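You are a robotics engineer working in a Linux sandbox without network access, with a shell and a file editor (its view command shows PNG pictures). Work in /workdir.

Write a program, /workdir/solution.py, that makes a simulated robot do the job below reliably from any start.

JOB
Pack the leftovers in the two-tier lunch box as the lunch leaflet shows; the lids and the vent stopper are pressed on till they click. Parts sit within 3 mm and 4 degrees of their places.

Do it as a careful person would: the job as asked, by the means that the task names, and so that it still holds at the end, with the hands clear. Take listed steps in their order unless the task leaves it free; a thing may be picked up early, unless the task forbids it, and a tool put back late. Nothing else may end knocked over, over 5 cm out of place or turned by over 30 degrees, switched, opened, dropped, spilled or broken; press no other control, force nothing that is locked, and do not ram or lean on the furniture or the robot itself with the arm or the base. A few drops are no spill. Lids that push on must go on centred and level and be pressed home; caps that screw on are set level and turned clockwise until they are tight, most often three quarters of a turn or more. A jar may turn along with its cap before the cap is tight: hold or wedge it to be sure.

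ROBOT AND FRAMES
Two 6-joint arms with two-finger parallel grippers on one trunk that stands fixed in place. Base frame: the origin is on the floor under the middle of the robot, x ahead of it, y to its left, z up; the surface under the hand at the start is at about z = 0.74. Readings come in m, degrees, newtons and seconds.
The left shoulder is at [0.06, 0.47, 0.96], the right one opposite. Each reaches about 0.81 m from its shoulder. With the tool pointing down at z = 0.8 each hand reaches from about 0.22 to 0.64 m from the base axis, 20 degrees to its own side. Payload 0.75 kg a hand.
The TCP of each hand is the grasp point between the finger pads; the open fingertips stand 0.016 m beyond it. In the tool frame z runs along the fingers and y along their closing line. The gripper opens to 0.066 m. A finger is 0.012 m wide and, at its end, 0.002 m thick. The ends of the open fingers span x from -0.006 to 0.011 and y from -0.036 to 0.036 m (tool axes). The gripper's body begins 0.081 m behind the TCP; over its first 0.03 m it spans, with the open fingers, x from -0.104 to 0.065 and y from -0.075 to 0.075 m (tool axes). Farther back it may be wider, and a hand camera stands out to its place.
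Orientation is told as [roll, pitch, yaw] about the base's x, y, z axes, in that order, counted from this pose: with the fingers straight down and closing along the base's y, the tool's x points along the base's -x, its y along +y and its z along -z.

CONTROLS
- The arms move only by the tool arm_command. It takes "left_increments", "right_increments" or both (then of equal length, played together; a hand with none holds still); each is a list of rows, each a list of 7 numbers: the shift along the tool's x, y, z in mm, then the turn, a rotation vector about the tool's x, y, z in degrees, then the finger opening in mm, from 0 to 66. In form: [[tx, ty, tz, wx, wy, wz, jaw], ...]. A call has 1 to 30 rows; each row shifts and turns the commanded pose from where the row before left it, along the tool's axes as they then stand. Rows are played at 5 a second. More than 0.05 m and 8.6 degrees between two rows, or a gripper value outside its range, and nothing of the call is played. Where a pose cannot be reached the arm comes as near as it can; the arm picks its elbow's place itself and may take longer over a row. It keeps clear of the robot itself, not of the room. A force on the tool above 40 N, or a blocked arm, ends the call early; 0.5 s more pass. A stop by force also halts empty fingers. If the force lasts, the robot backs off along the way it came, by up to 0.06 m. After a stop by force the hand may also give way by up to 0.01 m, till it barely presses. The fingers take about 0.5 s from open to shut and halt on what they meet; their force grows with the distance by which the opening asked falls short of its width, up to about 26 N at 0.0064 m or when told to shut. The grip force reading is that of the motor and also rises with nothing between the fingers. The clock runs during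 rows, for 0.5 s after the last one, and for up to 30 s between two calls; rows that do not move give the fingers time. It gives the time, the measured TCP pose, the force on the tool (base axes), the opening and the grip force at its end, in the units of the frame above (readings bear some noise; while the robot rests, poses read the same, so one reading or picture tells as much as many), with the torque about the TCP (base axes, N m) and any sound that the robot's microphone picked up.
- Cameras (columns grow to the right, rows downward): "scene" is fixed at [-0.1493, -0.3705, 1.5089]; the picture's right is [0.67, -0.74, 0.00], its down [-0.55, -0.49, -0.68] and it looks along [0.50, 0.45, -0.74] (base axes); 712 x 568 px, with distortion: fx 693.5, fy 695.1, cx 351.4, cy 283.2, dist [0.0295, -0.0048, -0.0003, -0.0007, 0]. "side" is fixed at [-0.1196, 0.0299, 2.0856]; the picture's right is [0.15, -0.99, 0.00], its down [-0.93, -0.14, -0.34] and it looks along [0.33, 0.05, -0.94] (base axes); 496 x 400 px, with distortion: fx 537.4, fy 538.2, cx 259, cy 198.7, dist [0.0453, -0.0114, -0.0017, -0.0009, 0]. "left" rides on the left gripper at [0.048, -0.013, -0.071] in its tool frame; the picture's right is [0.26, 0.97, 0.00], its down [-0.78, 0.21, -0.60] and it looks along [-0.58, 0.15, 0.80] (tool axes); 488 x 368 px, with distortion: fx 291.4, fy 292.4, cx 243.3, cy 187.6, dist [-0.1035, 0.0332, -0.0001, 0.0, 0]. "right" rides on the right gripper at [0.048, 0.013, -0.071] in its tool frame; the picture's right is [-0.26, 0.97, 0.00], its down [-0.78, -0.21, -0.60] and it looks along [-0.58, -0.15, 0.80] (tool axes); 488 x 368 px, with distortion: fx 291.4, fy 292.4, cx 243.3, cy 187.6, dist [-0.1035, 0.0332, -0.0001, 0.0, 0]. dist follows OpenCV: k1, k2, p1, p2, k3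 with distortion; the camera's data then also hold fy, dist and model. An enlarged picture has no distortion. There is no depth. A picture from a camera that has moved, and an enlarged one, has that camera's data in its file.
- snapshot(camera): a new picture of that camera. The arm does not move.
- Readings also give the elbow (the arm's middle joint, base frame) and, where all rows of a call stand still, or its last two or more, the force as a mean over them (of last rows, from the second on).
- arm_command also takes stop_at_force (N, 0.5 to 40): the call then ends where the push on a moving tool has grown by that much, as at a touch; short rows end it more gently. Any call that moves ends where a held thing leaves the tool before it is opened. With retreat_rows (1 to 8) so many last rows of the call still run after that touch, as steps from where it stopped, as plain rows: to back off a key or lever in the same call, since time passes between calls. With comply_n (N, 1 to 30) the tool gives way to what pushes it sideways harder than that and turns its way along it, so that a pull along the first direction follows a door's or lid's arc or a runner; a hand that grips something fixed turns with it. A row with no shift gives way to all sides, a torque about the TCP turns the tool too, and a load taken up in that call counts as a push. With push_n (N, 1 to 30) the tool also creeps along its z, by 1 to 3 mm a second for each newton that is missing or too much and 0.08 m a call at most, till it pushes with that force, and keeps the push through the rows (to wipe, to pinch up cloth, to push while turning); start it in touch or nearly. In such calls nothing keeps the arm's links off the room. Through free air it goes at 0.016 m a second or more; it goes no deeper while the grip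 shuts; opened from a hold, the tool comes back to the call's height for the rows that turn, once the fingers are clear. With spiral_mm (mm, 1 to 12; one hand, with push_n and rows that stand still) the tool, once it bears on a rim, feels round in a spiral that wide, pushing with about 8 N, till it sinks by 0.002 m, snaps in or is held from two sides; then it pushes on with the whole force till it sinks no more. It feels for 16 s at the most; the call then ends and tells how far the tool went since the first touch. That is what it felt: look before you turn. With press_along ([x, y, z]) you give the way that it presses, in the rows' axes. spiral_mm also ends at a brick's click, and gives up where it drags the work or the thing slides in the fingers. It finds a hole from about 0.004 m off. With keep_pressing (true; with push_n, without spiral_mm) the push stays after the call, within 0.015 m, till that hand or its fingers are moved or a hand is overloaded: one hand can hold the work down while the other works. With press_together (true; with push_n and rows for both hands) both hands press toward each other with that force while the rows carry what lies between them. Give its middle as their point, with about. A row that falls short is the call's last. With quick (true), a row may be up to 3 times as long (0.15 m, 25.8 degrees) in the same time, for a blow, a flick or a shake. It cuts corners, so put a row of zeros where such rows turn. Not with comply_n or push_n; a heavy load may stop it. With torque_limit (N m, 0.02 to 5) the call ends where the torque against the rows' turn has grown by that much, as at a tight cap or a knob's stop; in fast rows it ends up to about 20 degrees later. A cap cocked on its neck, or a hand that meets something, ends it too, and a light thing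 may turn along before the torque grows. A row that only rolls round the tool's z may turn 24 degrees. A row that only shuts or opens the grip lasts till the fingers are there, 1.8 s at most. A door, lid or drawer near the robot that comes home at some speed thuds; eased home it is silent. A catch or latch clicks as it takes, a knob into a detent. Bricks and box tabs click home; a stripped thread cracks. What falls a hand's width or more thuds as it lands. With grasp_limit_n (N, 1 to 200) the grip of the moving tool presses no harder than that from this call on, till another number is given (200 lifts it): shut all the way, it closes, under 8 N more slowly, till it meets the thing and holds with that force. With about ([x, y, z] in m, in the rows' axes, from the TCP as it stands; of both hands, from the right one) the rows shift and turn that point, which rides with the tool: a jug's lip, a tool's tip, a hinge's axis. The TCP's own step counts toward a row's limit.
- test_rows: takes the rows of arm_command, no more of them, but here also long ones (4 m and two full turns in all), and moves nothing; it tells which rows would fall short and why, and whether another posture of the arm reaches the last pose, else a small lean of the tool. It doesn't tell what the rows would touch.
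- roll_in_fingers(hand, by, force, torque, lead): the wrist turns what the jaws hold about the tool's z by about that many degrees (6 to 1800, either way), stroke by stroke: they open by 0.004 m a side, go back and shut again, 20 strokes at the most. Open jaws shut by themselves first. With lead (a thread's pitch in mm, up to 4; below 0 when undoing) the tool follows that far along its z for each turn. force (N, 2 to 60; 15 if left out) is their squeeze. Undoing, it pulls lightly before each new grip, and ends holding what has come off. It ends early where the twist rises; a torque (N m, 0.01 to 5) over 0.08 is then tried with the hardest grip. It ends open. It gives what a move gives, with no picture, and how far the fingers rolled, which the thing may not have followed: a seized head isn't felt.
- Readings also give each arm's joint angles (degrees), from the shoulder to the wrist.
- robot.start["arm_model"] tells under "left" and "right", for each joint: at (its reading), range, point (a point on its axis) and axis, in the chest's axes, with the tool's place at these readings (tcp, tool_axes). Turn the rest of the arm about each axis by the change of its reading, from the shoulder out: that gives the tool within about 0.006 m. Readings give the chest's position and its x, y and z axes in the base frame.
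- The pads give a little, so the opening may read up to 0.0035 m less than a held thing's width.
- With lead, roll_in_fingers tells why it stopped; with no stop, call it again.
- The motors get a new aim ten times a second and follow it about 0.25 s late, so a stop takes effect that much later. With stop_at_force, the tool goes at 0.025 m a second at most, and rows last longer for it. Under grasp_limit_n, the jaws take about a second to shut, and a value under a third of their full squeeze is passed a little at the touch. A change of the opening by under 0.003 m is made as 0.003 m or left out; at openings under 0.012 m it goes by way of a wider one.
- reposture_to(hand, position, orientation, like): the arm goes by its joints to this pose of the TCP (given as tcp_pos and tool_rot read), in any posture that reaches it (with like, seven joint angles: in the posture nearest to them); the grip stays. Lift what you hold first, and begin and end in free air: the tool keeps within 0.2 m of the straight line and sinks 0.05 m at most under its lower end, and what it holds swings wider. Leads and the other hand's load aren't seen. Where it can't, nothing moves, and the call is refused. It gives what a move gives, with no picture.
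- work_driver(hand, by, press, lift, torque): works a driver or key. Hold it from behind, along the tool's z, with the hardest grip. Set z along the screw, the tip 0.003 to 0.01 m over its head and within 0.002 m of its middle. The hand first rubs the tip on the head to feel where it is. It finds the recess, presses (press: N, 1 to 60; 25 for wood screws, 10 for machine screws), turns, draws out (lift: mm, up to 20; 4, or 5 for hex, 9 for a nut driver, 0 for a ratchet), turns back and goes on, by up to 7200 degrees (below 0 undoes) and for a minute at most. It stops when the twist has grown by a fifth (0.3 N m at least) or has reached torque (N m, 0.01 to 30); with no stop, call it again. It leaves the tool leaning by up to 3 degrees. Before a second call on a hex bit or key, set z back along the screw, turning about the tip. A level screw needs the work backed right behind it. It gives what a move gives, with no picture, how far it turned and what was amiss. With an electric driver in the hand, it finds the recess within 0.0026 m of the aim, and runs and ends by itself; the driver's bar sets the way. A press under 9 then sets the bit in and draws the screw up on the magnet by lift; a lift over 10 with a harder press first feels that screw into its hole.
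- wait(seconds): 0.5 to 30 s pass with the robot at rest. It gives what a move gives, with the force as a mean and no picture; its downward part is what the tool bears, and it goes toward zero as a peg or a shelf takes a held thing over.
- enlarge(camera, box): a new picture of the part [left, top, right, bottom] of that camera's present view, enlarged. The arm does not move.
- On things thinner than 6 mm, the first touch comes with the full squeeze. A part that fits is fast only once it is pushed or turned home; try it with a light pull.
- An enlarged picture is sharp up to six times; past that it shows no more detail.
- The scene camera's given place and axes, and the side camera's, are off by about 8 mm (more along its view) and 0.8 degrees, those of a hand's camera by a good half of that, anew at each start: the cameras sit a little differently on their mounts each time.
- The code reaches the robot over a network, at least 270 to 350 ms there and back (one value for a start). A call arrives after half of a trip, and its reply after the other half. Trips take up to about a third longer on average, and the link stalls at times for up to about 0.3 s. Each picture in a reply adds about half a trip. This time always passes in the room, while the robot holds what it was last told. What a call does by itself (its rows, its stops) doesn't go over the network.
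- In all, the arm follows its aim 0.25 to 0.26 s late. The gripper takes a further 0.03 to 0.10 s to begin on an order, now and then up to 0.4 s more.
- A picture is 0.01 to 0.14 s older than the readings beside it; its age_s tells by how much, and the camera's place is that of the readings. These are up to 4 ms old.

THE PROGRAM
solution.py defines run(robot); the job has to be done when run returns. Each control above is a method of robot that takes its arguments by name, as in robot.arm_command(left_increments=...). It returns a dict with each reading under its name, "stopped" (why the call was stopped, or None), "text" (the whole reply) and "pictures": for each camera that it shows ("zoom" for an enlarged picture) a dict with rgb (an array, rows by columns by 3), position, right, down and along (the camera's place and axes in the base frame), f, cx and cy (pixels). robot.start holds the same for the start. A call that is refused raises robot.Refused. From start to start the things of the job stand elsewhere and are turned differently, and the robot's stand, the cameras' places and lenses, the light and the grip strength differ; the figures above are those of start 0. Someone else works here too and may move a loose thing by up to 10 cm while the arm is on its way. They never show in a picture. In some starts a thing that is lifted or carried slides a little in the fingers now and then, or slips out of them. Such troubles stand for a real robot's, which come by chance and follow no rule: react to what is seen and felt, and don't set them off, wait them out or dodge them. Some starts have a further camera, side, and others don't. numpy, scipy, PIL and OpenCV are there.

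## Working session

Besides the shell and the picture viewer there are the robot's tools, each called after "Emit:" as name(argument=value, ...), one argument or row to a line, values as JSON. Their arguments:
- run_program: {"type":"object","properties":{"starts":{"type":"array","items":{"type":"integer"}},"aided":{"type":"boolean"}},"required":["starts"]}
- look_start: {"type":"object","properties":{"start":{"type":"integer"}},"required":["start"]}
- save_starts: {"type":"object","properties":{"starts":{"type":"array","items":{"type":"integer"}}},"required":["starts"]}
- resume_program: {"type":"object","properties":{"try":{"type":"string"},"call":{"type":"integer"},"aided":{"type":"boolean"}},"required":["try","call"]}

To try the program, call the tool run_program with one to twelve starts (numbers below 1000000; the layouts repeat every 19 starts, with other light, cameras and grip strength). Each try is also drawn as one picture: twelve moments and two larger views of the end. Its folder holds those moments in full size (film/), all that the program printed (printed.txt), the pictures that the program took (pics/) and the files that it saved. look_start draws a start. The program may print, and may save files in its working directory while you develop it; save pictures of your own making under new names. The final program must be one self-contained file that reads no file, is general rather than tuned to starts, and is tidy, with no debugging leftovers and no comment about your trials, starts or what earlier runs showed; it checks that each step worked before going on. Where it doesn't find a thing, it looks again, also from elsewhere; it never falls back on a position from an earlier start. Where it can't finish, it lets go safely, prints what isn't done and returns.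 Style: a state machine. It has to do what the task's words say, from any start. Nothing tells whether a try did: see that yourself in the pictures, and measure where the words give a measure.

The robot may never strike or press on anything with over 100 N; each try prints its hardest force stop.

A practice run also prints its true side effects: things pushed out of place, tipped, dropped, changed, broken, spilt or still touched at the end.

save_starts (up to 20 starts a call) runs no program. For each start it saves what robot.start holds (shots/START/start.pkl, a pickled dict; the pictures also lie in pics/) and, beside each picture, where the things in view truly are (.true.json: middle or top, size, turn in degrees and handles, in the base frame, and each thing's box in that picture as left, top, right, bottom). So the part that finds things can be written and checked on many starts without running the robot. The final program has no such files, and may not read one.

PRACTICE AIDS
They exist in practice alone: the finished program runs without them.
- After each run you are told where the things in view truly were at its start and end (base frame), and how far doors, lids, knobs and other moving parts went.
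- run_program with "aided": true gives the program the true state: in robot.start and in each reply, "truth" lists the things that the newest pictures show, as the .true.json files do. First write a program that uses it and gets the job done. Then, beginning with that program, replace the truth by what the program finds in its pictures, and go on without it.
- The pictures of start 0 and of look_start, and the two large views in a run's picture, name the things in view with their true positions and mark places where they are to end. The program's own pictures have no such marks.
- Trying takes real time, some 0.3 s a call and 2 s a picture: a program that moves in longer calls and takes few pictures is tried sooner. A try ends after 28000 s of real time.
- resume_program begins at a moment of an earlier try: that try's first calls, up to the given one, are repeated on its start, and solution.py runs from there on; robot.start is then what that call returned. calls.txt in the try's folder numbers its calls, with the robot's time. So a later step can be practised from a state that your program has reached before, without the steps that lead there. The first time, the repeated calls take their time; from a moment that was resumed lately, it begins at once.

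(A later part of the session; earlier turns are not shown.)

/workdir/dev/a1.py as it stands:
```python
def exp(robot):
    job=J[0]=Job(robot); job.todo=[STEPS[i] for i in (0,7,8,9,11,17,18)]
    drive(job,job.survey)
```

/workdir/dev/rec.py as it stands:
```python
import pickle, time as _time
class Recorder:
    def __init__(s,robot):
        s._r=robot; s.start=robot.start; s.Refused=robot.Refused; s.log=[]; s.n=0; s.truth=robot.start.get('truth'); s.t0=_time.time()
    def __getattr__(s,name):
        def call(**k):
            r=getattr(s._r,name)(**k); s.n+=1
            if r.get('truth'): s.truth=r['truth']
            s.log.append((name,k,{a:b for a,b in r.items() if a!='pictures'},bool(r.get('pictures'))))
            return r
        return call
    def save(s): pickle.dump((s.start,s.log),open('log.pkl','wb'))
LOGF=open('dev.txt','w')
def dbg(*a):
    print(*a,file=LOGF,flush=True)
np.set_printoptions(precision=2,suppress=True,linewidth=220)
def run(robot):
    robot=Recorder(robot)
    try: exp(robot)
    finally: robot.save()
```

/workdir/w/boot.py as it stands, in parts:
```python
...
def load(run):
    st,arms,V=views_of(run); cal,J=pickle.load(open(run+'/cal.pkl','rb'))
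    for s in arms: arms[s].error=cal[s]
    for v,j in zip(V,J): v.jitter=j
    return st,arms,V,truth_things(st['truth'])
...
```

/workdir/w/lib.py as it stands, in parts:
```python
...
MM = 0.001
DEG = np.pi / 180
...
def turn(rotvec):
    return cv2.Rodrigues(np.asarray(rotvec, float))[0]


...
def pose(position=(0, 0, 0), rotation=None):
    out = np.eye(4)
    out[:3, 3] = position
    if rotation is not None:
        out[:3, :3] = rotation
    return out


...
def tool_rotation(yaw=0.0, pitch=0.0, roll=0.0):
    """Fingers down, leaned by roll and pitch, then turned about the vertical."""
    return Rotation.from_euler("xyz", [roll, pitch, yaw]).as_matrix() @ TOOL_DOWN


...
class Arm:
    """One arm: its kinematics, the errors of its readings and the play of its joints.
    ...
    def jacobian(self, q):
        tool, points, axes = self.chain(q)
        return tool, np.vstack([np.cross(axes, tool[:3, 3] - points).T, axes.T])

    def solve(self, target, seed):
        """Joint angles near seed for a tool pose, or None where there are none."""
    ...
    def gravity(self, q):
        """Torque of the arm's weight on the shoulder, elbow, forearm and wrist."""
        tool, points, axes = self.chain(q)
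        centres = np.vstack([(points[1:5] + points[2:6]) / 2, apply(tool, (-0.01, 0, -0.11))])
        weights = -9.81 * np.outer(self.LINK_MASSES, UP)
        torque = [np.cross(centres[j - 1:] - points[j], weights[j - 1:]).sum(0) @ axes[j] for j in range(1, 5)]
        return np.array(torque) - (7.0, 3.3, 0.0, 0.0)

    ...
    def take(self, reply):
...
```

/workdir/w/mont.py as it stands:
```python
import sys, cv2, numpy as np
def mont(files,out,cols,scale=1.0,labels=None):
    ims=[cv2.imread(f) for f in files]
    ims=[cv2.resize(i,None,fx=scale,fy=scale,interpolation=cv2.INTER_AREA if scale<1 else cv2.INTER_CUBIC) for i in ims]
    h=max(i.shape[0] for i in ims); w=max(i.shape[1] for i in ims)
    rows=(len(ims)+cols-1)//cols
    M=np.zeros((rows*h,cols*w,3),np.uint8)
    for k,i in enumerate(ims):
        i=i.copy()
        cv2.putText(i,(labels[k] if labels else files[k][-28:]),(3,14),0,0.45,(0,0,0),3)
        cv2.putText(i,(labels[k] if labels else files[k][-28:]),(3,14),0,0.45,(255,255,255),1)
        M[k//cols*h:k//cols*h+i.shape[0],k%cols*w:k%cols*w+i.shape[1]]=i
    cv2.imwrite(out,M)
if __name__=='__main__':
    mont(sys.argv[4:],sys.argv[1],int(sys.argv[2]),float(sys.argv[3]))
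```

View /workdir/runs/017_start16/film.png

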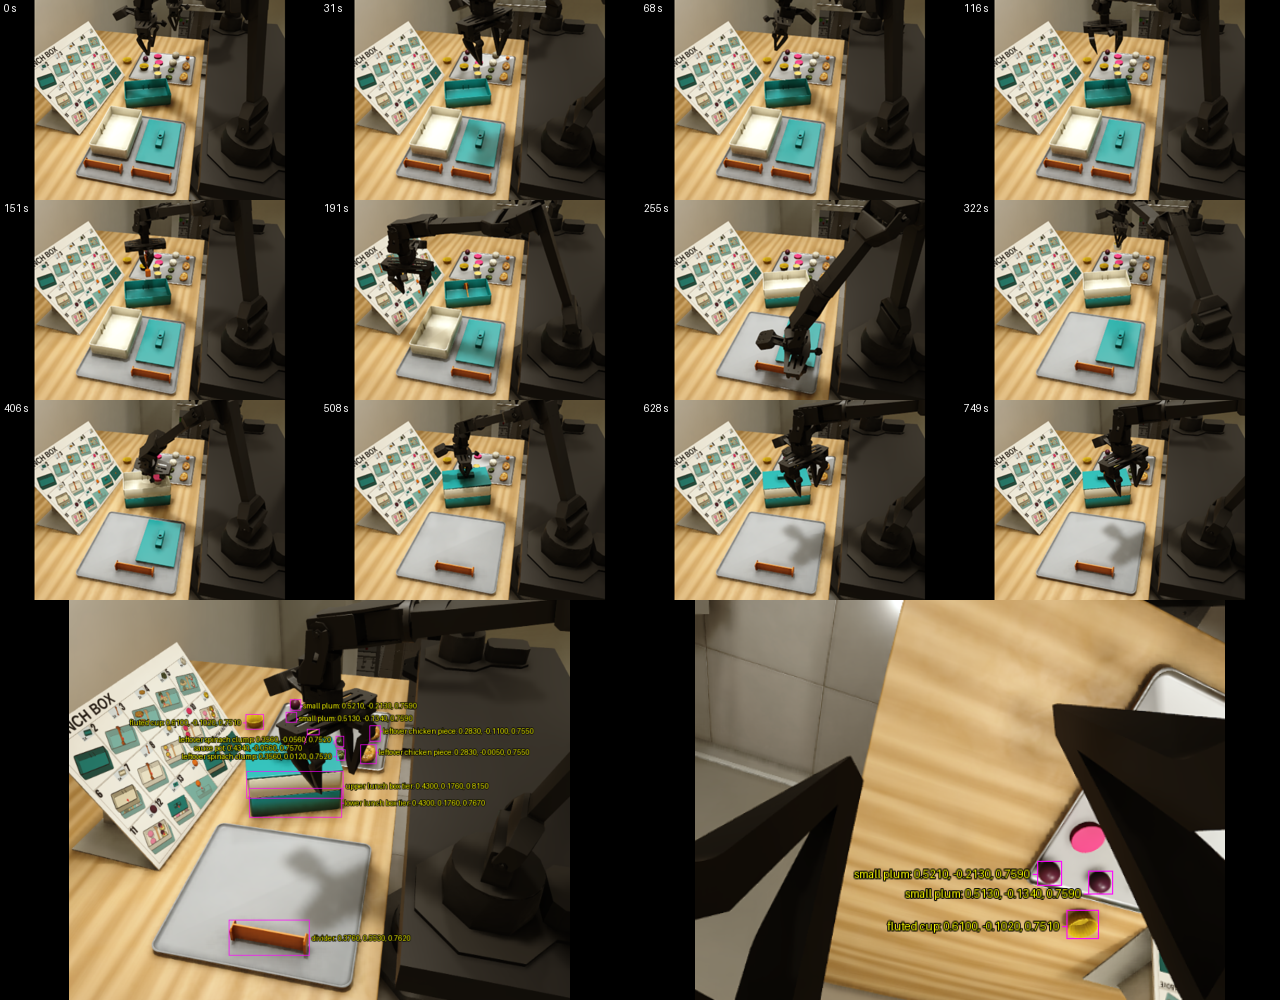

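```bash
cd /workdir && python3 - <<'E'
import pickle,numpy as np
st,log=pickle.load(open('runs/017_start16/log.pkl','rb'))
for i in range(100,110):
    n,k,r,p=log[i]
    print(i+1,n,{a:(b if 'incr' not in a else len(b)) for a,b in k.items()},r['time_s'],r['left_tcp_pos'],r['left_finger_gap'],r['left_gripper_force'],r['left_ft_force'],r['stopped'],[ (t['centre'],t['yaw'],t['tilt']) for t in r.get('truth') or [] if t['name']=='divider'])
print([(t['name'],t['centre'],t['yaw']) for t in st['truth'] if t['name'] in('divider','fluted cup')])
E
sed -n '/^> press vent/,$p' runs/017_start16/dev.txt | cut -c1-200; grep -n "TEXT\|STOPPED\|RESULT\|push\|gap\b\|down" runs/017_start7/dev.txt | grep -v "load q" | cut -c1-170
```

```text
101 arm_command {'left_increments': 6} 249.5 [0.2981, 0.5673, 0.9315] 0.066 0.0 [-0.2, 0.2, 0.0] None [([0.32, 0.563, 0.762], -90.0, 0), ([0.429, 0.177, 0.762], -160.0, 0)]
> press vent stopper call 324 t=664
  settle 330 (0.4 -0.5 1.5|-0.2 -0.2 -0.1) F [-0.8  0.2  5.6]
  push 332 [2, 4, 4] (-0.0 -0.0 0.6|-0.1 -0.0 -0.0) z 903.1 F [ 0.5 -1.6  9.9]
  push 333 [7, 9, 9] (-0.0 -0.1 -0.1|0.1 -0.2 -0.1) z 903.0 F [-1.4  0.7  9.3]
  push 334 [12, 14, 14] (-0.1 -0.0 0.0|0.1 -0.2 -0.2) z 903.0 F [ 0.9  0.1 12.4]
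  push 335 [17, 19, 19] (0.1 0.4 -0.2|-0.2 0.1 0.1) z 902.8 F [-1.6  0.4 12.2]
  push 336 [22, 24, 24] (-0.1 0.5 -0.1|-0.0 0.1 0.1) z 902.7 F [-1.2  1.5 13.4]
  push 337 [26, 28, 28] (-0.3 0.6 -0.2|-0.0 0.1 0.1) z 902.5 F [ 2.  -0.3 13.8]
  TEXT 338 ['heard: snap']
  push 338 [30, 32, 32] (-0.9 0.4 -0.5|0.0 0.2 0.1) z 902.0 F [ 0.5 -0.3 16.1]
  push 339 [20, 10, 0] (-0.1 -0.1 0.2|-0.0 -0.0 -0.1) z 902.2 F [-1.8  1.4  2.1]
> recheck vent stopper call 341 t=705
  look 342 cal (0.3 -0.3 -1.7|-0.1 0.2 0.0) box (-0.9 0.6 0.0|-0.0 -0.0 -0.0) ven:24/24 upp:87/105 div:0/34 lid:107/108 +3
  look 344 cal (0.4 -0.5 -1.8|-0.1 0.2 0.0) box (-0.9 0.5 0.0|0.0 -0.0 -0.0) ven:24/24 upp:82/89 div:0/31 lid:91/91 +3
  RESULT vent stopper [  3.2   0.1 119. ] yaw -29.8 tilt 0.0 
> tick_off vent stopper call 344 t=709
> choose  call 344 t=709
> finish  call 344 t=709
14:  gap 2.0 31.0
22:> set_down divider call 54 t=134
25:  down (0.3 -0.1 -0.7|-0.3 -0.1 0.1) F [ 2.  -2.1 -0.2]
30:  RESULT divider [-0.9  0.4  1.1] yaw -0.0 tilt 1.0 TRUE [ 0.1 -1.   4. ] yaw 0 tilt 0 box [0.43, 0.222]
44:  gap 2.3 31.4
52:> set_down upper tier call 86 t=199
55:  down (-0.9 0.2 -0.0|-0.0 0.1 0.0) F [-1.5  1.  -1.6]
60:  RESULT upper tier [-1.4 -0.9 47.9] yaw 0.4 tilt 0.9 TRUE [-1.  -0.1 48. ] yaw 0 tilt 0 box [0.428, 0.222]
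74:  gap 2.0 30.7
82:> set_down divider call 115 t=255
85:  down (0.3 0.1 0.7|-0.3 -0.3 0.2) F [0.9 0.9 3. ]
90:  RESULT divider [-1.2  0.6 52.6] yaw 0.5 tilt 0.8 TRUE [ 1.   0.1 58. ] yaw 0 tilt 0 box [0.428, 0.222]
104:  gap 36.3 5.3
112:> set_down sauce pot call 146 t=316
115:  down (1.4 -0.1 1.9|-0.3 -0.3 0.0) F [-2.5  1.1  1.2]
120:  RESULT sauce pot [-51.5  31.6  57.8] yaw -16.1 tilt 0.0 TRUE [-47.4  32.8  58. ] yaw 31 tilt 0 box [0.428, 0.222]
134:  gap 44.6 9.1
142:> set_down pot lid call 179 t=381
145:  down (2.1 -1.2 3.8|-0.3 -0.6 -0.4) F [0.1 0.7 6.4]
150:  RESULT pot lid [-50.4  35.3  74.8] yaw 15.7 tilt 0.0 
153:  push 200 [2, 4, 4] (0.1 0.5 -0.5|0.3 -0.2 -0.4) z 848.0 F [ 2.2 -0.5  8.1]
154:  push 201 [7, 9, 9] (-0.3 0.7 -0.2|0.2 -0.0 -0.3) z 847.8 F [ 1.5 -0.7 11.2]
155:  push 202 [12, 14, 14] (-0.3 0.6 0.0|0.1 -0.0 -0.2) z 847.8 F [ 2.7 -2.1 11.8]
156:  push 203 [17, 19, 19] (-0.5 0.5 0.0|0.2 -0.0 -0.1) z 847.8 F [ 1.3 -0.3 13.7]
157:  push 204 [22, 24, 24] (-0.4 0.6 -0.1|0.0 -0.0 -0.0) z 847.7 F [ 3.1 -1.8 15. ]
158:  push 205 [26, 28, 28] (-0.6 0.9 -0.1|0.1 0.1 0.0) z 847.6 F [-0.7  0.6 15.6]
159:  push 206 [30, 32, 32] (-0.8 1.1 -0.3|0.1 0.1 0.0) z 847.3 F [ 2.3 -2.1 15.7]
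160:  push 207 [20, 10, 0] (0.2 -0.7 0.9|0.0 -0.1 -0.1) z 848.2 F [0.1 0.  3.9]
164:  RESULT pot lid [-51.2  33.8  74.3] yaw 14.1 tilt 0.0 
178:  gap 21.1 30.6
186:> set_down lid call 231 t=482
189:  down (1.6 -0.7 5.1|-0.2 -0.6 0.2) F [-2.4  1.6  8.6]
194:  RESULT lid [-0.9 -1.5 94.9] yaw 0.3 tilt 0.8 
197:  push 248 [2, 4, 4] (0.3 0.1 0.1|-0.2 -0.2 -0.1) z 867.8 F [-2.2  1.6  7.2]
198:  push 249 [7, 9, 9] (-0.1 0.6 -0.3|-0.1 -0.0 -0.1) z 867.5 F [-2.8  1.9  9.3]
199:  push 250 [12, 14, 14] (0.3 0.3 -0.1|-0.2 -0.1 -0.1) z 867.4 F [-0.3  0.2 14.4]
200:  push 251 [17, 19, 19] (0.3 0.3 0.0|-0.2 -0.1 -0.1) z 867.4 F [-0.4  0.  15.1]
201:  push 252 [22, 24, 24] (0.2 0.4 -0.1|0.1 -0.2 -0.1) z 867.3 F [-1.5  0.9 13.5]
202:  push 253 [26, 28, 28] (0.2 0.5 0.0|0.1 -0.2 -0.1) z 867.3 F [-1.8  0.8 15.7]
203:  push 254 [30, 32, 32] (0.3 0.4 -0.1|0.1 -0.2 -0.1) z 867.2 F [ 1.8 -1.3 17.9]
204:  push 255 [20, 10, 0] (-0.0 -0.1 0.1|-0.0 -0.0 0.0) z 867.3 F [ 0.9 -1.8  5.8]
208:  RESULT lid [-1.2 -1.5 95.1] yaw 0.3 tilt 0.8 
223:  gap 19.8 6.4
229:> set_down vent stopper call 298 t=598
232:  down (0.0 0.4 0.1|0.2 0.0 0.1) F [ 1.8  3.3 -0.6]
245:  gap 19.5 6.3
253:> set_down vent stopper call 332 t=668
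256:  down (1.4 -0.7 4.1|-0.4 -0.5 -0.2) F [-3.   2.7  3.2]
261:  RESULT vent stopper [  0.1  -1.4 121.3] yaw 0.3 tilt 0.0 
264:  TEXT 353 ['heard: snap']
265:  push 354 [2, 4, 4] (-0.1 -0.2 0.0|-0.0 -0.4 0.0) z 901.8 F [ 0.1 -0.1  8.3]
266:  push 355 [7, 9, 9] (-0.3 -0.1 0.0|-0.0 -0.3 0.0) z 901.8 F [-1.7  0.8  9.3]
267:  push 356 [12, 14, 14] (-0.3 0.0 -0.1|-0.0 -0.3 0.0) z 901.7 F [ 2.1 -1.8 14.6]
268:  push 357 [17, 19, 19] (-0.4 0.1 0.0|-0.0 -0.2 0.1) z 901.7 F [-3.2  1.7 13.1]
269:  push 358 [22, 24, 24] (-0.3 0.1 0.0|-0.0 -0.2 0.1) z 901.7 F [-2.2  0.3 14.2]
270:  push 359 [26, 28, 28] (-0.3 0.1 -0.1|-0.0 -0.2 0.1) z 901.6 F [ 1.3 -1.  18.4]
271:  push 360 [30, 32, 32] (-0.4 0.2 0.0|-0.0 -0.2 0.0) z 901.6 F [ 0.6  0.3 18.7]
272:  push 361 [20, 10, 0] (-0.0 -0.2 0.2|0.1 -0.1 0.0) z 901.8 F [ 4.7 -2.6  5.9]
276:  RESULT vent stopper [  0.2  -1.6 120.4] yaw -0.0 tilt 0.0 Traceback (most recent call last):
  File "<stdin>", line 5, in <module>
KeyError: 'time_s'
```

```bash
cd /workdir/runs/017_start16/ov && python3 ../../../w/mont.py /tmp/m.png 3 0.62 0100.jpg 0102.jpg 0109.jpg 0081.jpg 0083.jpg 0091.jpg 0137.jpg 0139.jpg 0150.jpg
```

```text
(no output)
```

View /tmp/m.png

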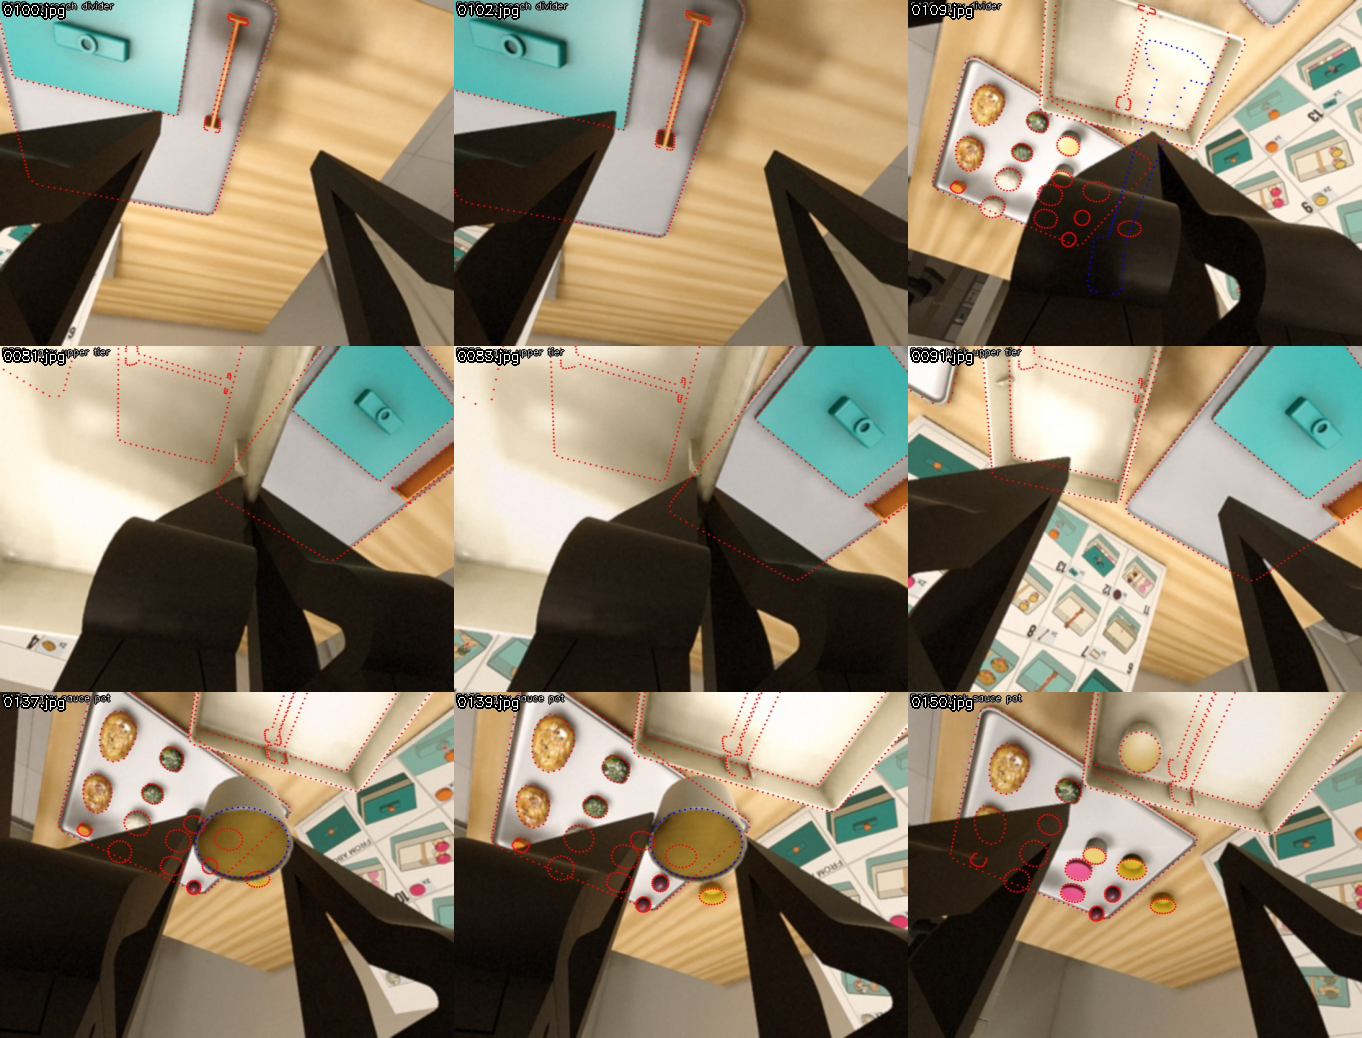

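```bash
cd /workdir && python3 - <<'E'
import pickle,numpy as np
st,log=pickle.load(open('runs/017_start16/log.pkl','rb'))
for i in list(range(98,110))+[117,119,125,209]:
    n,k,r,p=log[i]
    print(i+1,n,{a:(b if 'incr' not in a else len(b)) for a,b in k.items()},[r.get(x) for x in ('time_s','left_tcp_pos','left_finger_gap','left_gripper_force','left_ft_force','stopped')],[ (t['centre'],t['yaw'],t['tilt']) for t in r.get('truth') or [] if t['name']=='divider'])
print([(t['name'],t['centre'],t['yaw']) for t in st['truth'] if t['name'] in('divider','fluted cup')])
E
cat runs/017_start16/printed.txt | tail; ls runs/017_start16; sed -n 100,110p runs/017_start16/calls.txt | cut -c1-200
```

```text
99 arm_command {'left_increments': 17} [246.8, [0.2937, 0.5681, 0.9866], 0.066, 0.1, [-1.8, -0.6, -2.1], None] [([0.32, 0.563, 0.762], -90.0, 0), ([0.429, 0.177, 0.762], -160.0, 0)]
100 enlarge {'camera': 'left', 'box': [0, 0, 488, 368]} [None, None, None, None, None, None] [([0.32, 0.563, 0.762], -90.0, 0), ([0.429, 0.177, 0.762], -160.0, 0)]
101 arm_command {'left_increments': 6} [249.5, [0.2981, 0.5673, 0.9315], 0.066, 0.0, [-0.2, 0.2, 0.0], None] [([0.32, 0.563, 0.762], -90.0, 0), ([0.429, 0.177, 0.762], -160.0, 0)]
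102 enlarge {'camera': 'left', 'box': [0, 0, 488, 368]} [None, None, None, None, None, None] [([0.32, 0.563, 0.762], -90.0, 0), ([0.429, 0.177, 0.762], -160.0, 0)]
103 arm_command {'left_increments': 1} [251.4, [0.298, 0.5678, 0.9316], 0.0172, 0.1, [-0.4, -0.5, 0.3], None] [([0.32, 0.563, 0.762], -90.0, 0), ([0.429, 0.177, 0.762], -160.0, 0)]
104 arm_command {'left_increments': 14} [255.1, [0.2952, 0.5644, 0.7966], 0.0172, 0.1, [0.7, -0.7, 0.2], None] [([0.376, 0.553, 0.762], -90.0, 0), ([0.429, 0.177, 0.762], -160.0, 0)]
105 arm_command {'left_increments': 7} [257.3, [0.2952, 0.5645, 0.7753], 0.0172, 0.0, [0.7, -0.1, -1.0], None] [([0.376, 0.553, 0.762], -90.0, 0), ([0.429, 0.177, 0.762], -160.0, 0)]
106 arm_command {'left_increments': 2, 'grasp_limit_n': 200} [258.8, [0.2952, 0.5645, 0.7753], 0.0, 24.1, [0.2, 0.0, -0.7], None] [([0.376, 0.553, 0.762], -90.0, 0), ([0.429, 0.177, 0.762], -160.0, 0)]
107 arm_command {'left_increments': 18} [263.2, [0.2984, 0.5677, 0.9323], 0.0, 24.7, [1.5, 0.7, -0.9], None] [([0.376, 0.553, 0.762], -90.0, 0), ([0.429, 0.177, 0.762], -160.0, 0)]
108 arm_command {'left_increments': 17} [267.5, [0.4204, 0.1971, 1.0452], 0.0, 24.6, [-2.7, 2.5, -2.4], None] [([0.376, 0.553, 0.762], -90.0, 0), ([0.429, 0.177, 0.762], -160.0, 0)]
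109 enlarge {'camera': 'left', 'box': [0, 0, 488, 368]} [None, None, None, None, None, None] [([0.376, 0.553, 0.762], -90.0, 0), ([0.429, 0.177, 0.762], -160.0, 0)]
110 arm_command {'left_increments': 6} [270.2, [0.4209, 0.1972, 0.9878], 0.0, 24.2, [-2.7, 2.2, -2.1], None] [([0.376, 0.553, 0.762], -90.0, 0), ([0.429, 0.177, 0.762], -160.0, 0)]
118 enlarge {'camera': 'left', 'box': [0, 0, 488, 368]} [None, None, None, None, None, None] [([0.376, 0.553, 0.762], -90.0, 0), ([0.429, 0.177, 0.762], -160.0, 0)]
120 enlarge {'camera': 'left', 'box': [0, 0, 488, 368]} [None, None, None, None, None, None] [([0.376, 0.553, 0.762], -90.0, 0), ([0.429, 0.177, 0.762], -160.0, 0)]
126 enlarge {'camera': 'left', 'box': [0, 0, 488, 368]} [None, None, None, None, None, None] [([0.376, 0.553, 0.762], -90.0, 0), ([0.429, 0.177, 0.762], -160.0, 0)]
210 arm_command {'left_increments': 6} [472.0, [0.321, 0.4169, 0.9286], 0.066, 0.1, [2.3, -1.0, 0.3], None] [([0.376, 0.553, 0.762], -90.0, 0), ([0.429, 0.177, 0.762], -160.0, 0)]
[('divider', [0.32, 0.563, 0.762], -90.0), ('fluted cup', [0.61, -0.102, 0.751], 4.0), ('divider', [0.476, 0.563, 0.762], -90.0), ('fluted cup', [0.5, -0.05, 0.755], -90.0)]
calls.txt
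dev.txt
film
film.png
log.pkl
ov
pics
printed.txt
solution.py
100 247.2 s enlarge
101 249.5 s arm_command
102 249.9 s enlarge
103 251.4 s arm_command
104 255.1 s arm_command
105 257.3 s arm_command
106 258.8 s arm_command
107 263.2 s arm_command
108 267.5 s arm_command
109 267.9 s enlarge
110 270.2 s arm_command
```

```bash
cd /workdir && cat w/boot.py | head -60; cat build.sh; python3 - <<'E'
import pickle,numpy as np
st,log=pickle.load(open('runs/017_start7/log.pkl','rb'))
print(log[205][2]['text'])
print(log[352][2]['text'])
print(log[352][2].keys())
E
```

```text
from data import *
def boot(run):
    st,arms,V=views_of(run); rough_calibration(V)
    _,log=pickle.load(open(run+'/log.pkl','rb')); tr={}
    for t in st['truth']+[t for l in log for t in (l[2].get('truth') or [])]: tr[t['name'],tuple(t['centre'])]=t
    T=truth_things(st['truth']); pri=[Belief([t],leeway(.3,0,.3)) for t in T]
    for reach in (20,12,8,5,3,3):
        S=[Sighting(v,t,reach) for v in V for t in T if t.kind in (LOWER_TIER,PLUM,SPINACH,CUP) or reach<9 and t.kind in(POT,UPPER_TIER,DIVIDER)]; S=[s for s in S if s.seen>.3 and len(s.points)>.4*s.visible]
        adjust(S,pri,list(arms.values()),blur=reach/3)
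    pickle.dump(({s:a.error for s,a in arms.items()},[v.jitter for v in V]),open(run+'/cal.pkl','wb'))
    print(run,len(T),len(S),[round(np.mean([norm(v.jitter[:3]) for v in V if v.arm is a])*1e3,2) for a in arms.values()])
def load(run):
    st,arms,V=views_of(run); cal,J=pickle.load(open(run+'/cal.pkl','rb'))
    for s in arms: arms[s].error=cal[s]
    for v,j in zip(V,J): v.jitter=j
    return st,arms,V,truth_things(st['truth'])
if __name__=='__main__':
    for r in sys.argv[1:]: boot(r)
KINDS={k.name:k for k in [*INVENTORY,DECK]}
def load_scene(run):
    st,arms,V=views_of(run); th,cal,J=pickle.load(open(run+'/scene.pkl','rb')); sc=Scene(); sc.things[:]=[Thing(KINDS[n],p) for n,p in th]
    for s in arms: arms[s].error=cal[s]
    for v,j in zip(V,J): v.jitter=j; v.things=sc.things
    return st,arms,V,sc
#!/bin/bash
cd /workdir; cat src/*.py > w/lib.py
if [ -n "$1" ]; then cat w/lib.py dev/rec.py "$@" > solution.py; else cp w/lib.py solution.py; fi
python3 -m py_compile solution.py
time_s: 452.3
left_tcp_pos: [0.4694, 0.2753, 0.8454]
left_tool_rot: [0.6, -27.0, 12.0]
left_ft_force: [2.3, -2.1, 15.7]
left_moment: [0.1, -0.04, -0.01]
left_finger_gap: 0.0
left_gripper_force: 24.1
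left_joint angles: [33.9, 20.5, 0.0, 110.6, -35.3, 35.2, 72.7]
left_elbow: [0.193, 0.3811, 1.2202]
right_tcp_pos: [0.2993, -0.4195, 1.0013]
right_tool_rot: [-0.2, 4.9, 34.9]
right_ft_force: [-0.1, 0.6, 0.5]
right_moment: [0.01, 0.0, 0.01]
right_finger_gap: 0.066
right_gripper_force: 0.0
right_joint angles: [13.6, -17.5, 0.0, 119.7, -2.0, 82.2, -21.0]
right_elbow: [0.028, -0.4779, 1.2639]
left joints allow a turn about the tool's z of: [240.0, -100.0]
chest position: [-0.0002, -0.0002, 0.9601]
chest axes: [[1.0, 0.0, 0.0002], [0.0, 1.0, 0.0002], [-0.0002, -0.0002, 1.0]]
time_s: 729.7
left_tcp_pos: [0.4291, 0.2178, 0.901]
left_tool_rot: [-1.0, 0.1, -92.9]
left_ft_force: [2.6, -1.2, 6.9]
left_moment: [0.1, 0.06, -0.02]
left_finger_gap: 0.0
left_gripper_force: 23.9
left_joint angles: [34.2, 23.0, 0.0, 88.9, 0.4, 69.0, -58.9]
left_elbow: [0.2019, 0.373, 1.213]
right_tcp_pos: [0.2998, -0.4101, 0.9971]
right_tool_rot: [2.9, 2.9, 33.5]
right_ft_force: [-0.3, -0.6, 0.2]
right_moment: [-0.01, -0.01, 0.0]
right_finger_gap: 0.0657
right_gripper_force: 0.0
right_joint angles: [12.7, -17.2, 0.0, 120.3, 1.7, 80.8, -21.1]
right_elbow: [0.0288, -0.4771, 1.2639]
left joints allow a turn about the tool's z of: [110.0, -230.0]
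chest position: [-0.0001, -0.0001, 0.9601]
chest axes: [[1.0, 0.0, 0.0002], [0.0, 1.0, 0.0], [-0.0002, 0.0, 1.0]]
heard: snap
dict_keys(['stopped', 'text', 'time_s', 'left_tcp_pos', 'left_tool_rot', 'left_ft_force', 'left_moment', 'left_finger_gap', 'left_gripper_force', 'left_joint angles', 'left_elbow', 'right_tcp_pos', 'right_tool_rot', 'right_ft_force', 'right_moment', 'right_finger_gap', 'right_gripper_force', 'right_joint angles', 'right_elbow', "left joints allow a turn about the tool's z of", 'chest position', 'chest axes', 'heard', 'truth'])
```

```bash
cd /workdir && cat > w/t20.py <<'E'
import sys,pickle,re; sys.path.insert(0,'/workdir/w')
from lib import *
np.set_printoptions(precision=2,suppress=True,linewidth=220)
class R: pass
for run in sys.argv[1:]:
    st,log=pickle.load(open(run+'/log.pkl','rb')); r=R(); r.start=st
    arms={s:Arm(r,s) for s in('left','right')}
    pushes={int(m[1]):m[2] for m in re.finditer(r'push (\d+) (\[.*?\])',open(run+'/dev.txt').read())}
    for i,(n,k,rep,p) in enumerate(log):
        if n=='reposture_to': a=arms[k['hand']]; a.command=pose(k['position'],tool_rotation(*np.radians(k['orientation'])[::-1])); a.take(rep)
        if n=='arm_command':
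            for s,a in arms.items():
                for row in k.get(s+'_increments',[]): a.command=a.command@pose(np.array(row[:3])*MM,turn(np.array(row[3:6])*DEG))
                if s+'_increments' in k:
                    a.take(rep)
                    if i+1 in pushes:
                        qc=a.solve(a.command,a.q); Jm=a.jacobian(a.q)[1]; W=np.r_[a.force,rep[s+'_moment']]
                        print(i+1,pushes[i+1],'dq',(qc-a.q)[1:5]/DEG,'JtF',(Jm.T@W)[1:5],'lev',Jm[2,1:5],'g',a.gravity(a.q),'F',a.force,rep.get('heard'))
E
./build.sh dev/j.py dev/a1.py; python3 w/t20.py runs/017_start7 | sed -n 1,16p
```

```text
200 [2, 4, 4] dq [0.14 0.03 0.83 0.35] JtF [-4.04 -3.29 -0.63 -0.68] lev [-0.45 -0.29 -0.05 -0.02] g [-1.23 -0.45  0.18  0.09] F [ 2.2 -0.5  8.1] None
201 [7, 9, 9] dq [0.41 0.11 0.49 0.36] JtF [-5.31 -3.94 -0.73 -0.63] lev [-0.45 -0.29 -0.05 -0.03] g [-1.23 -0.45  0.18  0.09] F [ 1.5 -0.7 11.2] None
202 [12, 14, 14] dq [0.62 0.19 0.6  0.4 ] JtF [-5.56 -4.55 -0.69 -0.77] lev [-0.45 -0.29 -0.05 -0.03] g [-1.23 -0.45  0.18  0.09] F [ 2.7 -2.1 11.8] None
203 [17, 19, 19] dq [0.77 0.3  0.78 0.33] JtF [-6.36 -4.48 -0.75 -0.61] lev [-0.45 -0.29 -0.05 -0.02] g [-1.23 -0.45  0.18  0.09] F [ 1.3 -0.3 13.7] None
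204 [22, 24, 24] dq [0.98 0.31 0.85 0.54] JtF [-7.02 -5.54 -0.95 -0.84] lev [-0.45 -0.29 -0.05 -0.03] g [-1.23 -0.45  0.18  0.09] F [ 3.1 -1.8 15. ] None
205 [26, 28, 28] dq [1.12 0.4  0.81 0.46] JtF [-7.04 -4.3  -0.73 -0.38] lev [-0.45 -0.29 -0.05 -0.03] g [-1.23 -0.45  0.18  0.09] F [-0.7  0.6 15.6] None
206 [30, 32, 32] dq [1.28 0.4  0.95 0.54] JtF [-7.37 -5.65 -0.96 -0.92] lev [-0.45 -0.29 -0.05 -0.03] g [-1.24 -0.45  0.18  0.09] F [ 2.3 -2.1 15.7] None
207 [20, 10, 0] dq [-1.03 -0.21  0.1  -0.13] JtF [-1.64 -1.04 -0.24  0.02] lev [-0.45 -0.29 -0.05 -0.03] g [-1.23 -0.44  0.18  0.09] F [0.1 0.  3.9] None
248 [2, 4, 4] dq [ 0.33 -0.1  -0.09  0.34] JtF [-3.11 -1.13 -0.07  0.4 ] lev [-0.44 -0.26  0.    0.  ] g [-0.57 -0.21 -0.05  0.02] F [-2.2  1.6  7.2] None
249 [7, 9, 9] dq [ 0.44  0.01 -0.11  0.14] JtF [-4.01 -1.47 -0.13  0.51] lev [-0.44 -0.26  0.    0.01] g [-0.57 -0.21 -0.05  0.01] F [-2.8  1.9  9.3] None
250 [12, 14, 14] dq [ 0.65  0.06 -0.16  0.24] JtF [-6.47 -3.73 -0.12  0.03] lev [-0.44 -0.26  0.    0.  ] g [-0.57 -0.21 -0.05  0.02] F [-0.3  0.2 14.4] None
251 [17, 19, 19] dq [ 0.83  0.12 -0.17  0.22] JtF [-6.68 -3.81 -0.08  0.14] lev [-0.44 -0.26  0.    0.  ] g [-0.57 -0.21 -0.05  0.02] F [-0.4  0.  15.1] None
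252 [22, 24, 24] dq [0.97 0.23 0.17 0.13] JtF [-6.16 -3.24 -0.15  0.09] lev [-0.44 -0.26  0.    0.  ] g [-0.57 -0.21 -0.05  0.01] F [-1.5  0.9 13.5] None
253 [26, 28, 28] dq [1.15 0.26 0.17 0.12] JtF [-6.94 -3.57 -0.14  0.31] lev [-0.44 -0.26  0.    0.  ] g [-0.57 -0.21 -0.05  0.01] F [-1.8  0.8 15.7] None
254 [30, 32, 32] dq [1.25 0.35 0.16 0.1 ] JtF [-8.19 -5.44 -0.21 -0.39] lev [-0.44 -0.26  0.    0.  ] g [-0.57 -0.21 -0.05  0.01] F [ 1.8 -1.3 17.9] None
255 [20, 10, 0] dq [-1.16 -0.29 -0.02 -0.03] JtF [-2.64 -2.    0.15 -0.22] lev [-0.44 -0.26  0.    0.  ] g [-0.57 -0.21 -0.05  0.01] F [ 0.9 -1.8  5.8] None
```

```bash
cd /workdir && sed -n 91,165p runs/017_start7/dev.txt | cut -c1-190 | grep -v push; cd runs/017_start7/ov; ls | tr '\n' ' '
```

```text
> tick_off divider call 127 t=281
> choose sauce pot call 127 t=281
> plan sauce pot call 127 t=281
  leg left last cost 0.2 pick [-0.   -0.   43.93] place [0.47 0.26 0.83] [  0.     0.   -20.13] open 52 cpu 0.4
> preview sauce pot call 127 t=282
  look 129 cal (-0.2 0.2 1.0|0.0 -0.1 -0.1) box (-0.0 -0.2 -0.0|-0.0 0.0 0.3) sau:22/28 low:0/80 upp:82/100 +3
  look 131 cal (0.1 0.3 0.6|-0.0 -0.0 -0.1) box (-0.2 -0.1 -0.0|0.0 0.0 0.1) sau:17/17 low:0/97 upp:67/104 +1
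> approach sauce pot call 131 t=287
  look 133 cal (-0.3 -1.5 -1.4|0.0 -0.2 0.0) box (-0.1 1.1 0.0|-0.0 -0.0 0.3) sau:18/31 low:0/50 upp:62/65 +5
  look 135 cal (-0.2 -1.4 -1.9|0.0 -0.1 0.0) box (-0.1 1.5 0.0|-0.0 -0.0 0.3) sau:24/38 low:0/40 upp:52/63 +4
> grasp sauce pot call 135 t=293
  settle 137 (-0.6 -0.9 -1.2|0.1 0.1 0.2) F [ 5.2 -6.7  0.1]
  settle 140 (0.2 -0.1 -0.5|0.1 -0.0 0.0) F [-2.5  3.8 -1.8]
  gap 36.3 5.3
> carry sauce pot call 142 t=306
  load q0.00 seen0.73 (-0.0 0.0 0.0|0.0 -0.0 0.0) gap 36.3
  look 144 cal (-0.2 0.4 0.9|-0.0 0.0 -0.1) box (0.0 -1.4 -0.0|0.0 0.0 0.0) low:0/68 upp:61/80 +3
    est [-52.4  31.6 270. ] yaw -15.2 tilt 0.2 TRUE [-49.5  34.6 267. ] yaw 31 tilt 0 box [0.428, 0.222]
  load q0.00 seen0.73 (-0.0 0.0 -0.0|0.0 0.0 0.0) gap 36.3
  look 146 cal (-0.2 0.4 1.1|0.0 -0.0 -0.2) box (-0.3 -1.8 -0.0|0.0 0.0 0.2) low:0/77 upp:57/101 +2
    est [-50.8  31.3 213.3] yaw -15.5 tilt 0.2 TRUE [-47.4  32.8 210. ] yaw 31 tilt 1 box [0.428, 0.222]
> set_down sauce pot call 146 t=316
  settle 152 (-0.1 -0.9 0.6|-0.2 -0.1 0.1) F [ 0.3 -0.5 -0.2]
  settle 154 (0.4 0.4 0.4|0.2 -0.1 0.0) F [-0.3  0.6 -0.9]
  down (1.4 -0.1 1.9|-0.3 -0.3 0.0) F [-2.5  1.1  1.2]
> release sauce pot call 155 t=337
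> check sauce pot call 158 t=343
  look 159 cal (-0.4 0.4 1.3|-0.1 0.0 -0.1) box (-0.1 0.3 -0.0|0.0 0.0 -0.6) sau:36/37 low:0/97 upp:80/106 +1
  look 161 cal (-0.4 0.5 1.3|-0.0 -0.0 -0.1) box (-0.0 0.2 -0.0|0.0 0.0 -0.2) sau:29/31 low:0/81 upp:63/101 +3
  RESULT sauce pot [-51.5  31.6  57.8] yaw -16.1 tilt 0.0 TRUE [-47.4  32.8  58. ] yaw 31 tilt 0 box [0.428, 0.222]
> tick_off sauce pot call 161 t=346
> choose pot lid call 161 t=346
> plan pot lid call 161 t=346
  leg left last cost 4.3 pick [  0.   -28.   -46.49] place [0.47 0.26 0.83] [  0.   -28.    10.27] open 59 cpu 0.5
> preview pot lid call 161 t=346
  look 163 cal (-0.5 -1.0 -0.5|-0.1 0.1 -0.1) box (0.0 0.1 0.0|-0.0 0.0 0.0) upp:17/17 +0
  look 165 cal (-0.5 -1.0 -0.5|-0.1 0.1 -0.1) box (0.0 0.1 0.0|-0.0 0.0 0.0)  +0
> approach pot lid call 165 t=352
  look 167 cal (-0.5 -0.8 -0.3|-0.1 0.0 -0.1) box (0.0 0.0 0.0|0.0 0.0 0.0) pot:38/38 +7
  look 169 cal (-0.4 -0.7 -0.4|-0.1 0.1 -0.1) box (0.0 0.0 0.0|0.0 0.0 0.0) pot:43/45 +7
> grasp pot lid call 169 t=357
  settle 171 (-0.7 0.8 -0.2|-0.0 0.0 -0.0) F [ 0.4  0.1 -0.7]
  settle 173 (-0.3 -0.5 -0.7|-0.1 -0.0 -0.1) F [ 4.3 -5.4  0.1]
  gap 44.6 9.1
> carry pot lid call 175 t=372
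  load q0.97 seen0.78 (-0.6 0.5 -0.7|-0.0 0.0 0.0) gap 44.6
  look 177 cal (-0.5 -1.1 -0.6|-0.1 0.1 -0.1) box (0.1 0.2 0.0|-0.0 0.0 0.0) upp:16/16 +0
    est [-45.3   5.3 279.9] yaw 14.9 tilt 0.2 
  load q0.99 seen0.78 (-0.8 0.6 -0.4|0.0 0.0 0.0) gap 44.6
  look 179 cal (-0.5 -1.0 -0.6|-0.1 0.1 -0.1) box (0.1 0.1 0.0|-0.0 0.0 -0.0)  +0
    est [-52.2  30.7 230.3] yaw 14.9 tilt 0.3 
> set_down pot lid call 179 t=381
  settle 183 (-0.1 -0.2 -0.5|-0.2 0.1 0.1) F [ 1.4 -1.8  0. ]
  settle 187 (0.9 -1.0 2.2|-0.2 -0.4 -0.2) F [-0.1  0.6  3.9]
  down (2.1 -1.2 3.8|-0.3 -0.6 -0.4) F [0.1 0.7 6.4]
> release pot lid call 188 t=408
> check pot lid call 191 t=415
  look 192 cal (-0.4 -0.7 -0.9|-0.0 0.1 -0.1) box (0.5 0.3 0.0|0.0 -0.0 -0.6) pot:41/45 low:0/54 upp:80/86 sau:0/32 +1
  look 194 cal (-0.4 -0.7 -1.0|0.0 0.1 -0.1) box (-0.1 0.5 0.0|-0.0 -0.0 -0.4) pot:34/38 low:0/48 upp:82/87 sau:0/27 +2
  RESULT pot lid [-50.4  35.3  74.8] yaw 15.7 tilt 0.0 
> press pot lid call 194 t=418
  settle 198 (0.8 0.1 0.8|-0.2 -0.2 0.2) F [ 1.  -0.9  0.2]
> recheck pot lid call 209 t=444
  look 210 cal (-0.4 -0.6 -1.3|0.1 0.1 -0.2) box (-0.5 0.6 0.0|-0.0 -0.0 0.1) pot:41/46 low:0/46 upp:72/78 sau:0/33 +1
  look 212 cal (-0.2 -0.8 -1.2|0.1 0.1 -0.2) box (-0.4 0.5 0.0|-0.0 -0.0 0.1) pot:33/38 low:0/42 upp:81/81 sau:0/28 +2
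  RESULT pot lid [-51.2  33.8  74.3] yaw 14.1 tilt 0.0 
> tick_off pot lid call 212 t=447
0038.jpg 0040.jpg 0042.jpg 0044.jpg 0052.jpg 0054.jpg 0063.jpg 0065.jpg 0067.jpg 0069.jpg 0072.jpg 0074.jpg 0084.jpg 0086.jpg 0093.jpg 0095.jpg 0098.jpg 0100.jpg 0102.jpg 0104.jpg 0113.jpg 0115.jpg 0125.jpg 0127.jpg 0129.jpg 0131.jpg 0133.jpg 0135.jpg 0144.jpg 0146.jpg 0159.jpg 0161.jpg 0163.jpg 0165.jpg 0167.jpg 0169.jpg 0177.jpg 0179.jpg 0192.jpg 0194.jpg 0210.jpg 0212.jpg 0214.jpg 0216.jpg 0219.jpg 0221.jpg 0229.jpg 0231.jpg 0241.jpg 0243.jpg 0258.jpg 0260.jpg 0263.jpg 0265.jpg 0267.jpg 0287.jpg 0289.jpg 0296.jpg 0298.jpg 0312.jpg 0314.jpg 0316.jpg 0318.jpg 0330.jpg 0332.jpg 0344.jpg 0346.jpg 0364.jpg 0366.jpg 
```

```bash
cd /workdir/runs/017_start7/ov && python3 ../../../w/mont.py /tmp/m.png 2 0.95 0135.jpg 0146.jpg 0159.jpg 0192.jpg
```

```text
(no output)
```

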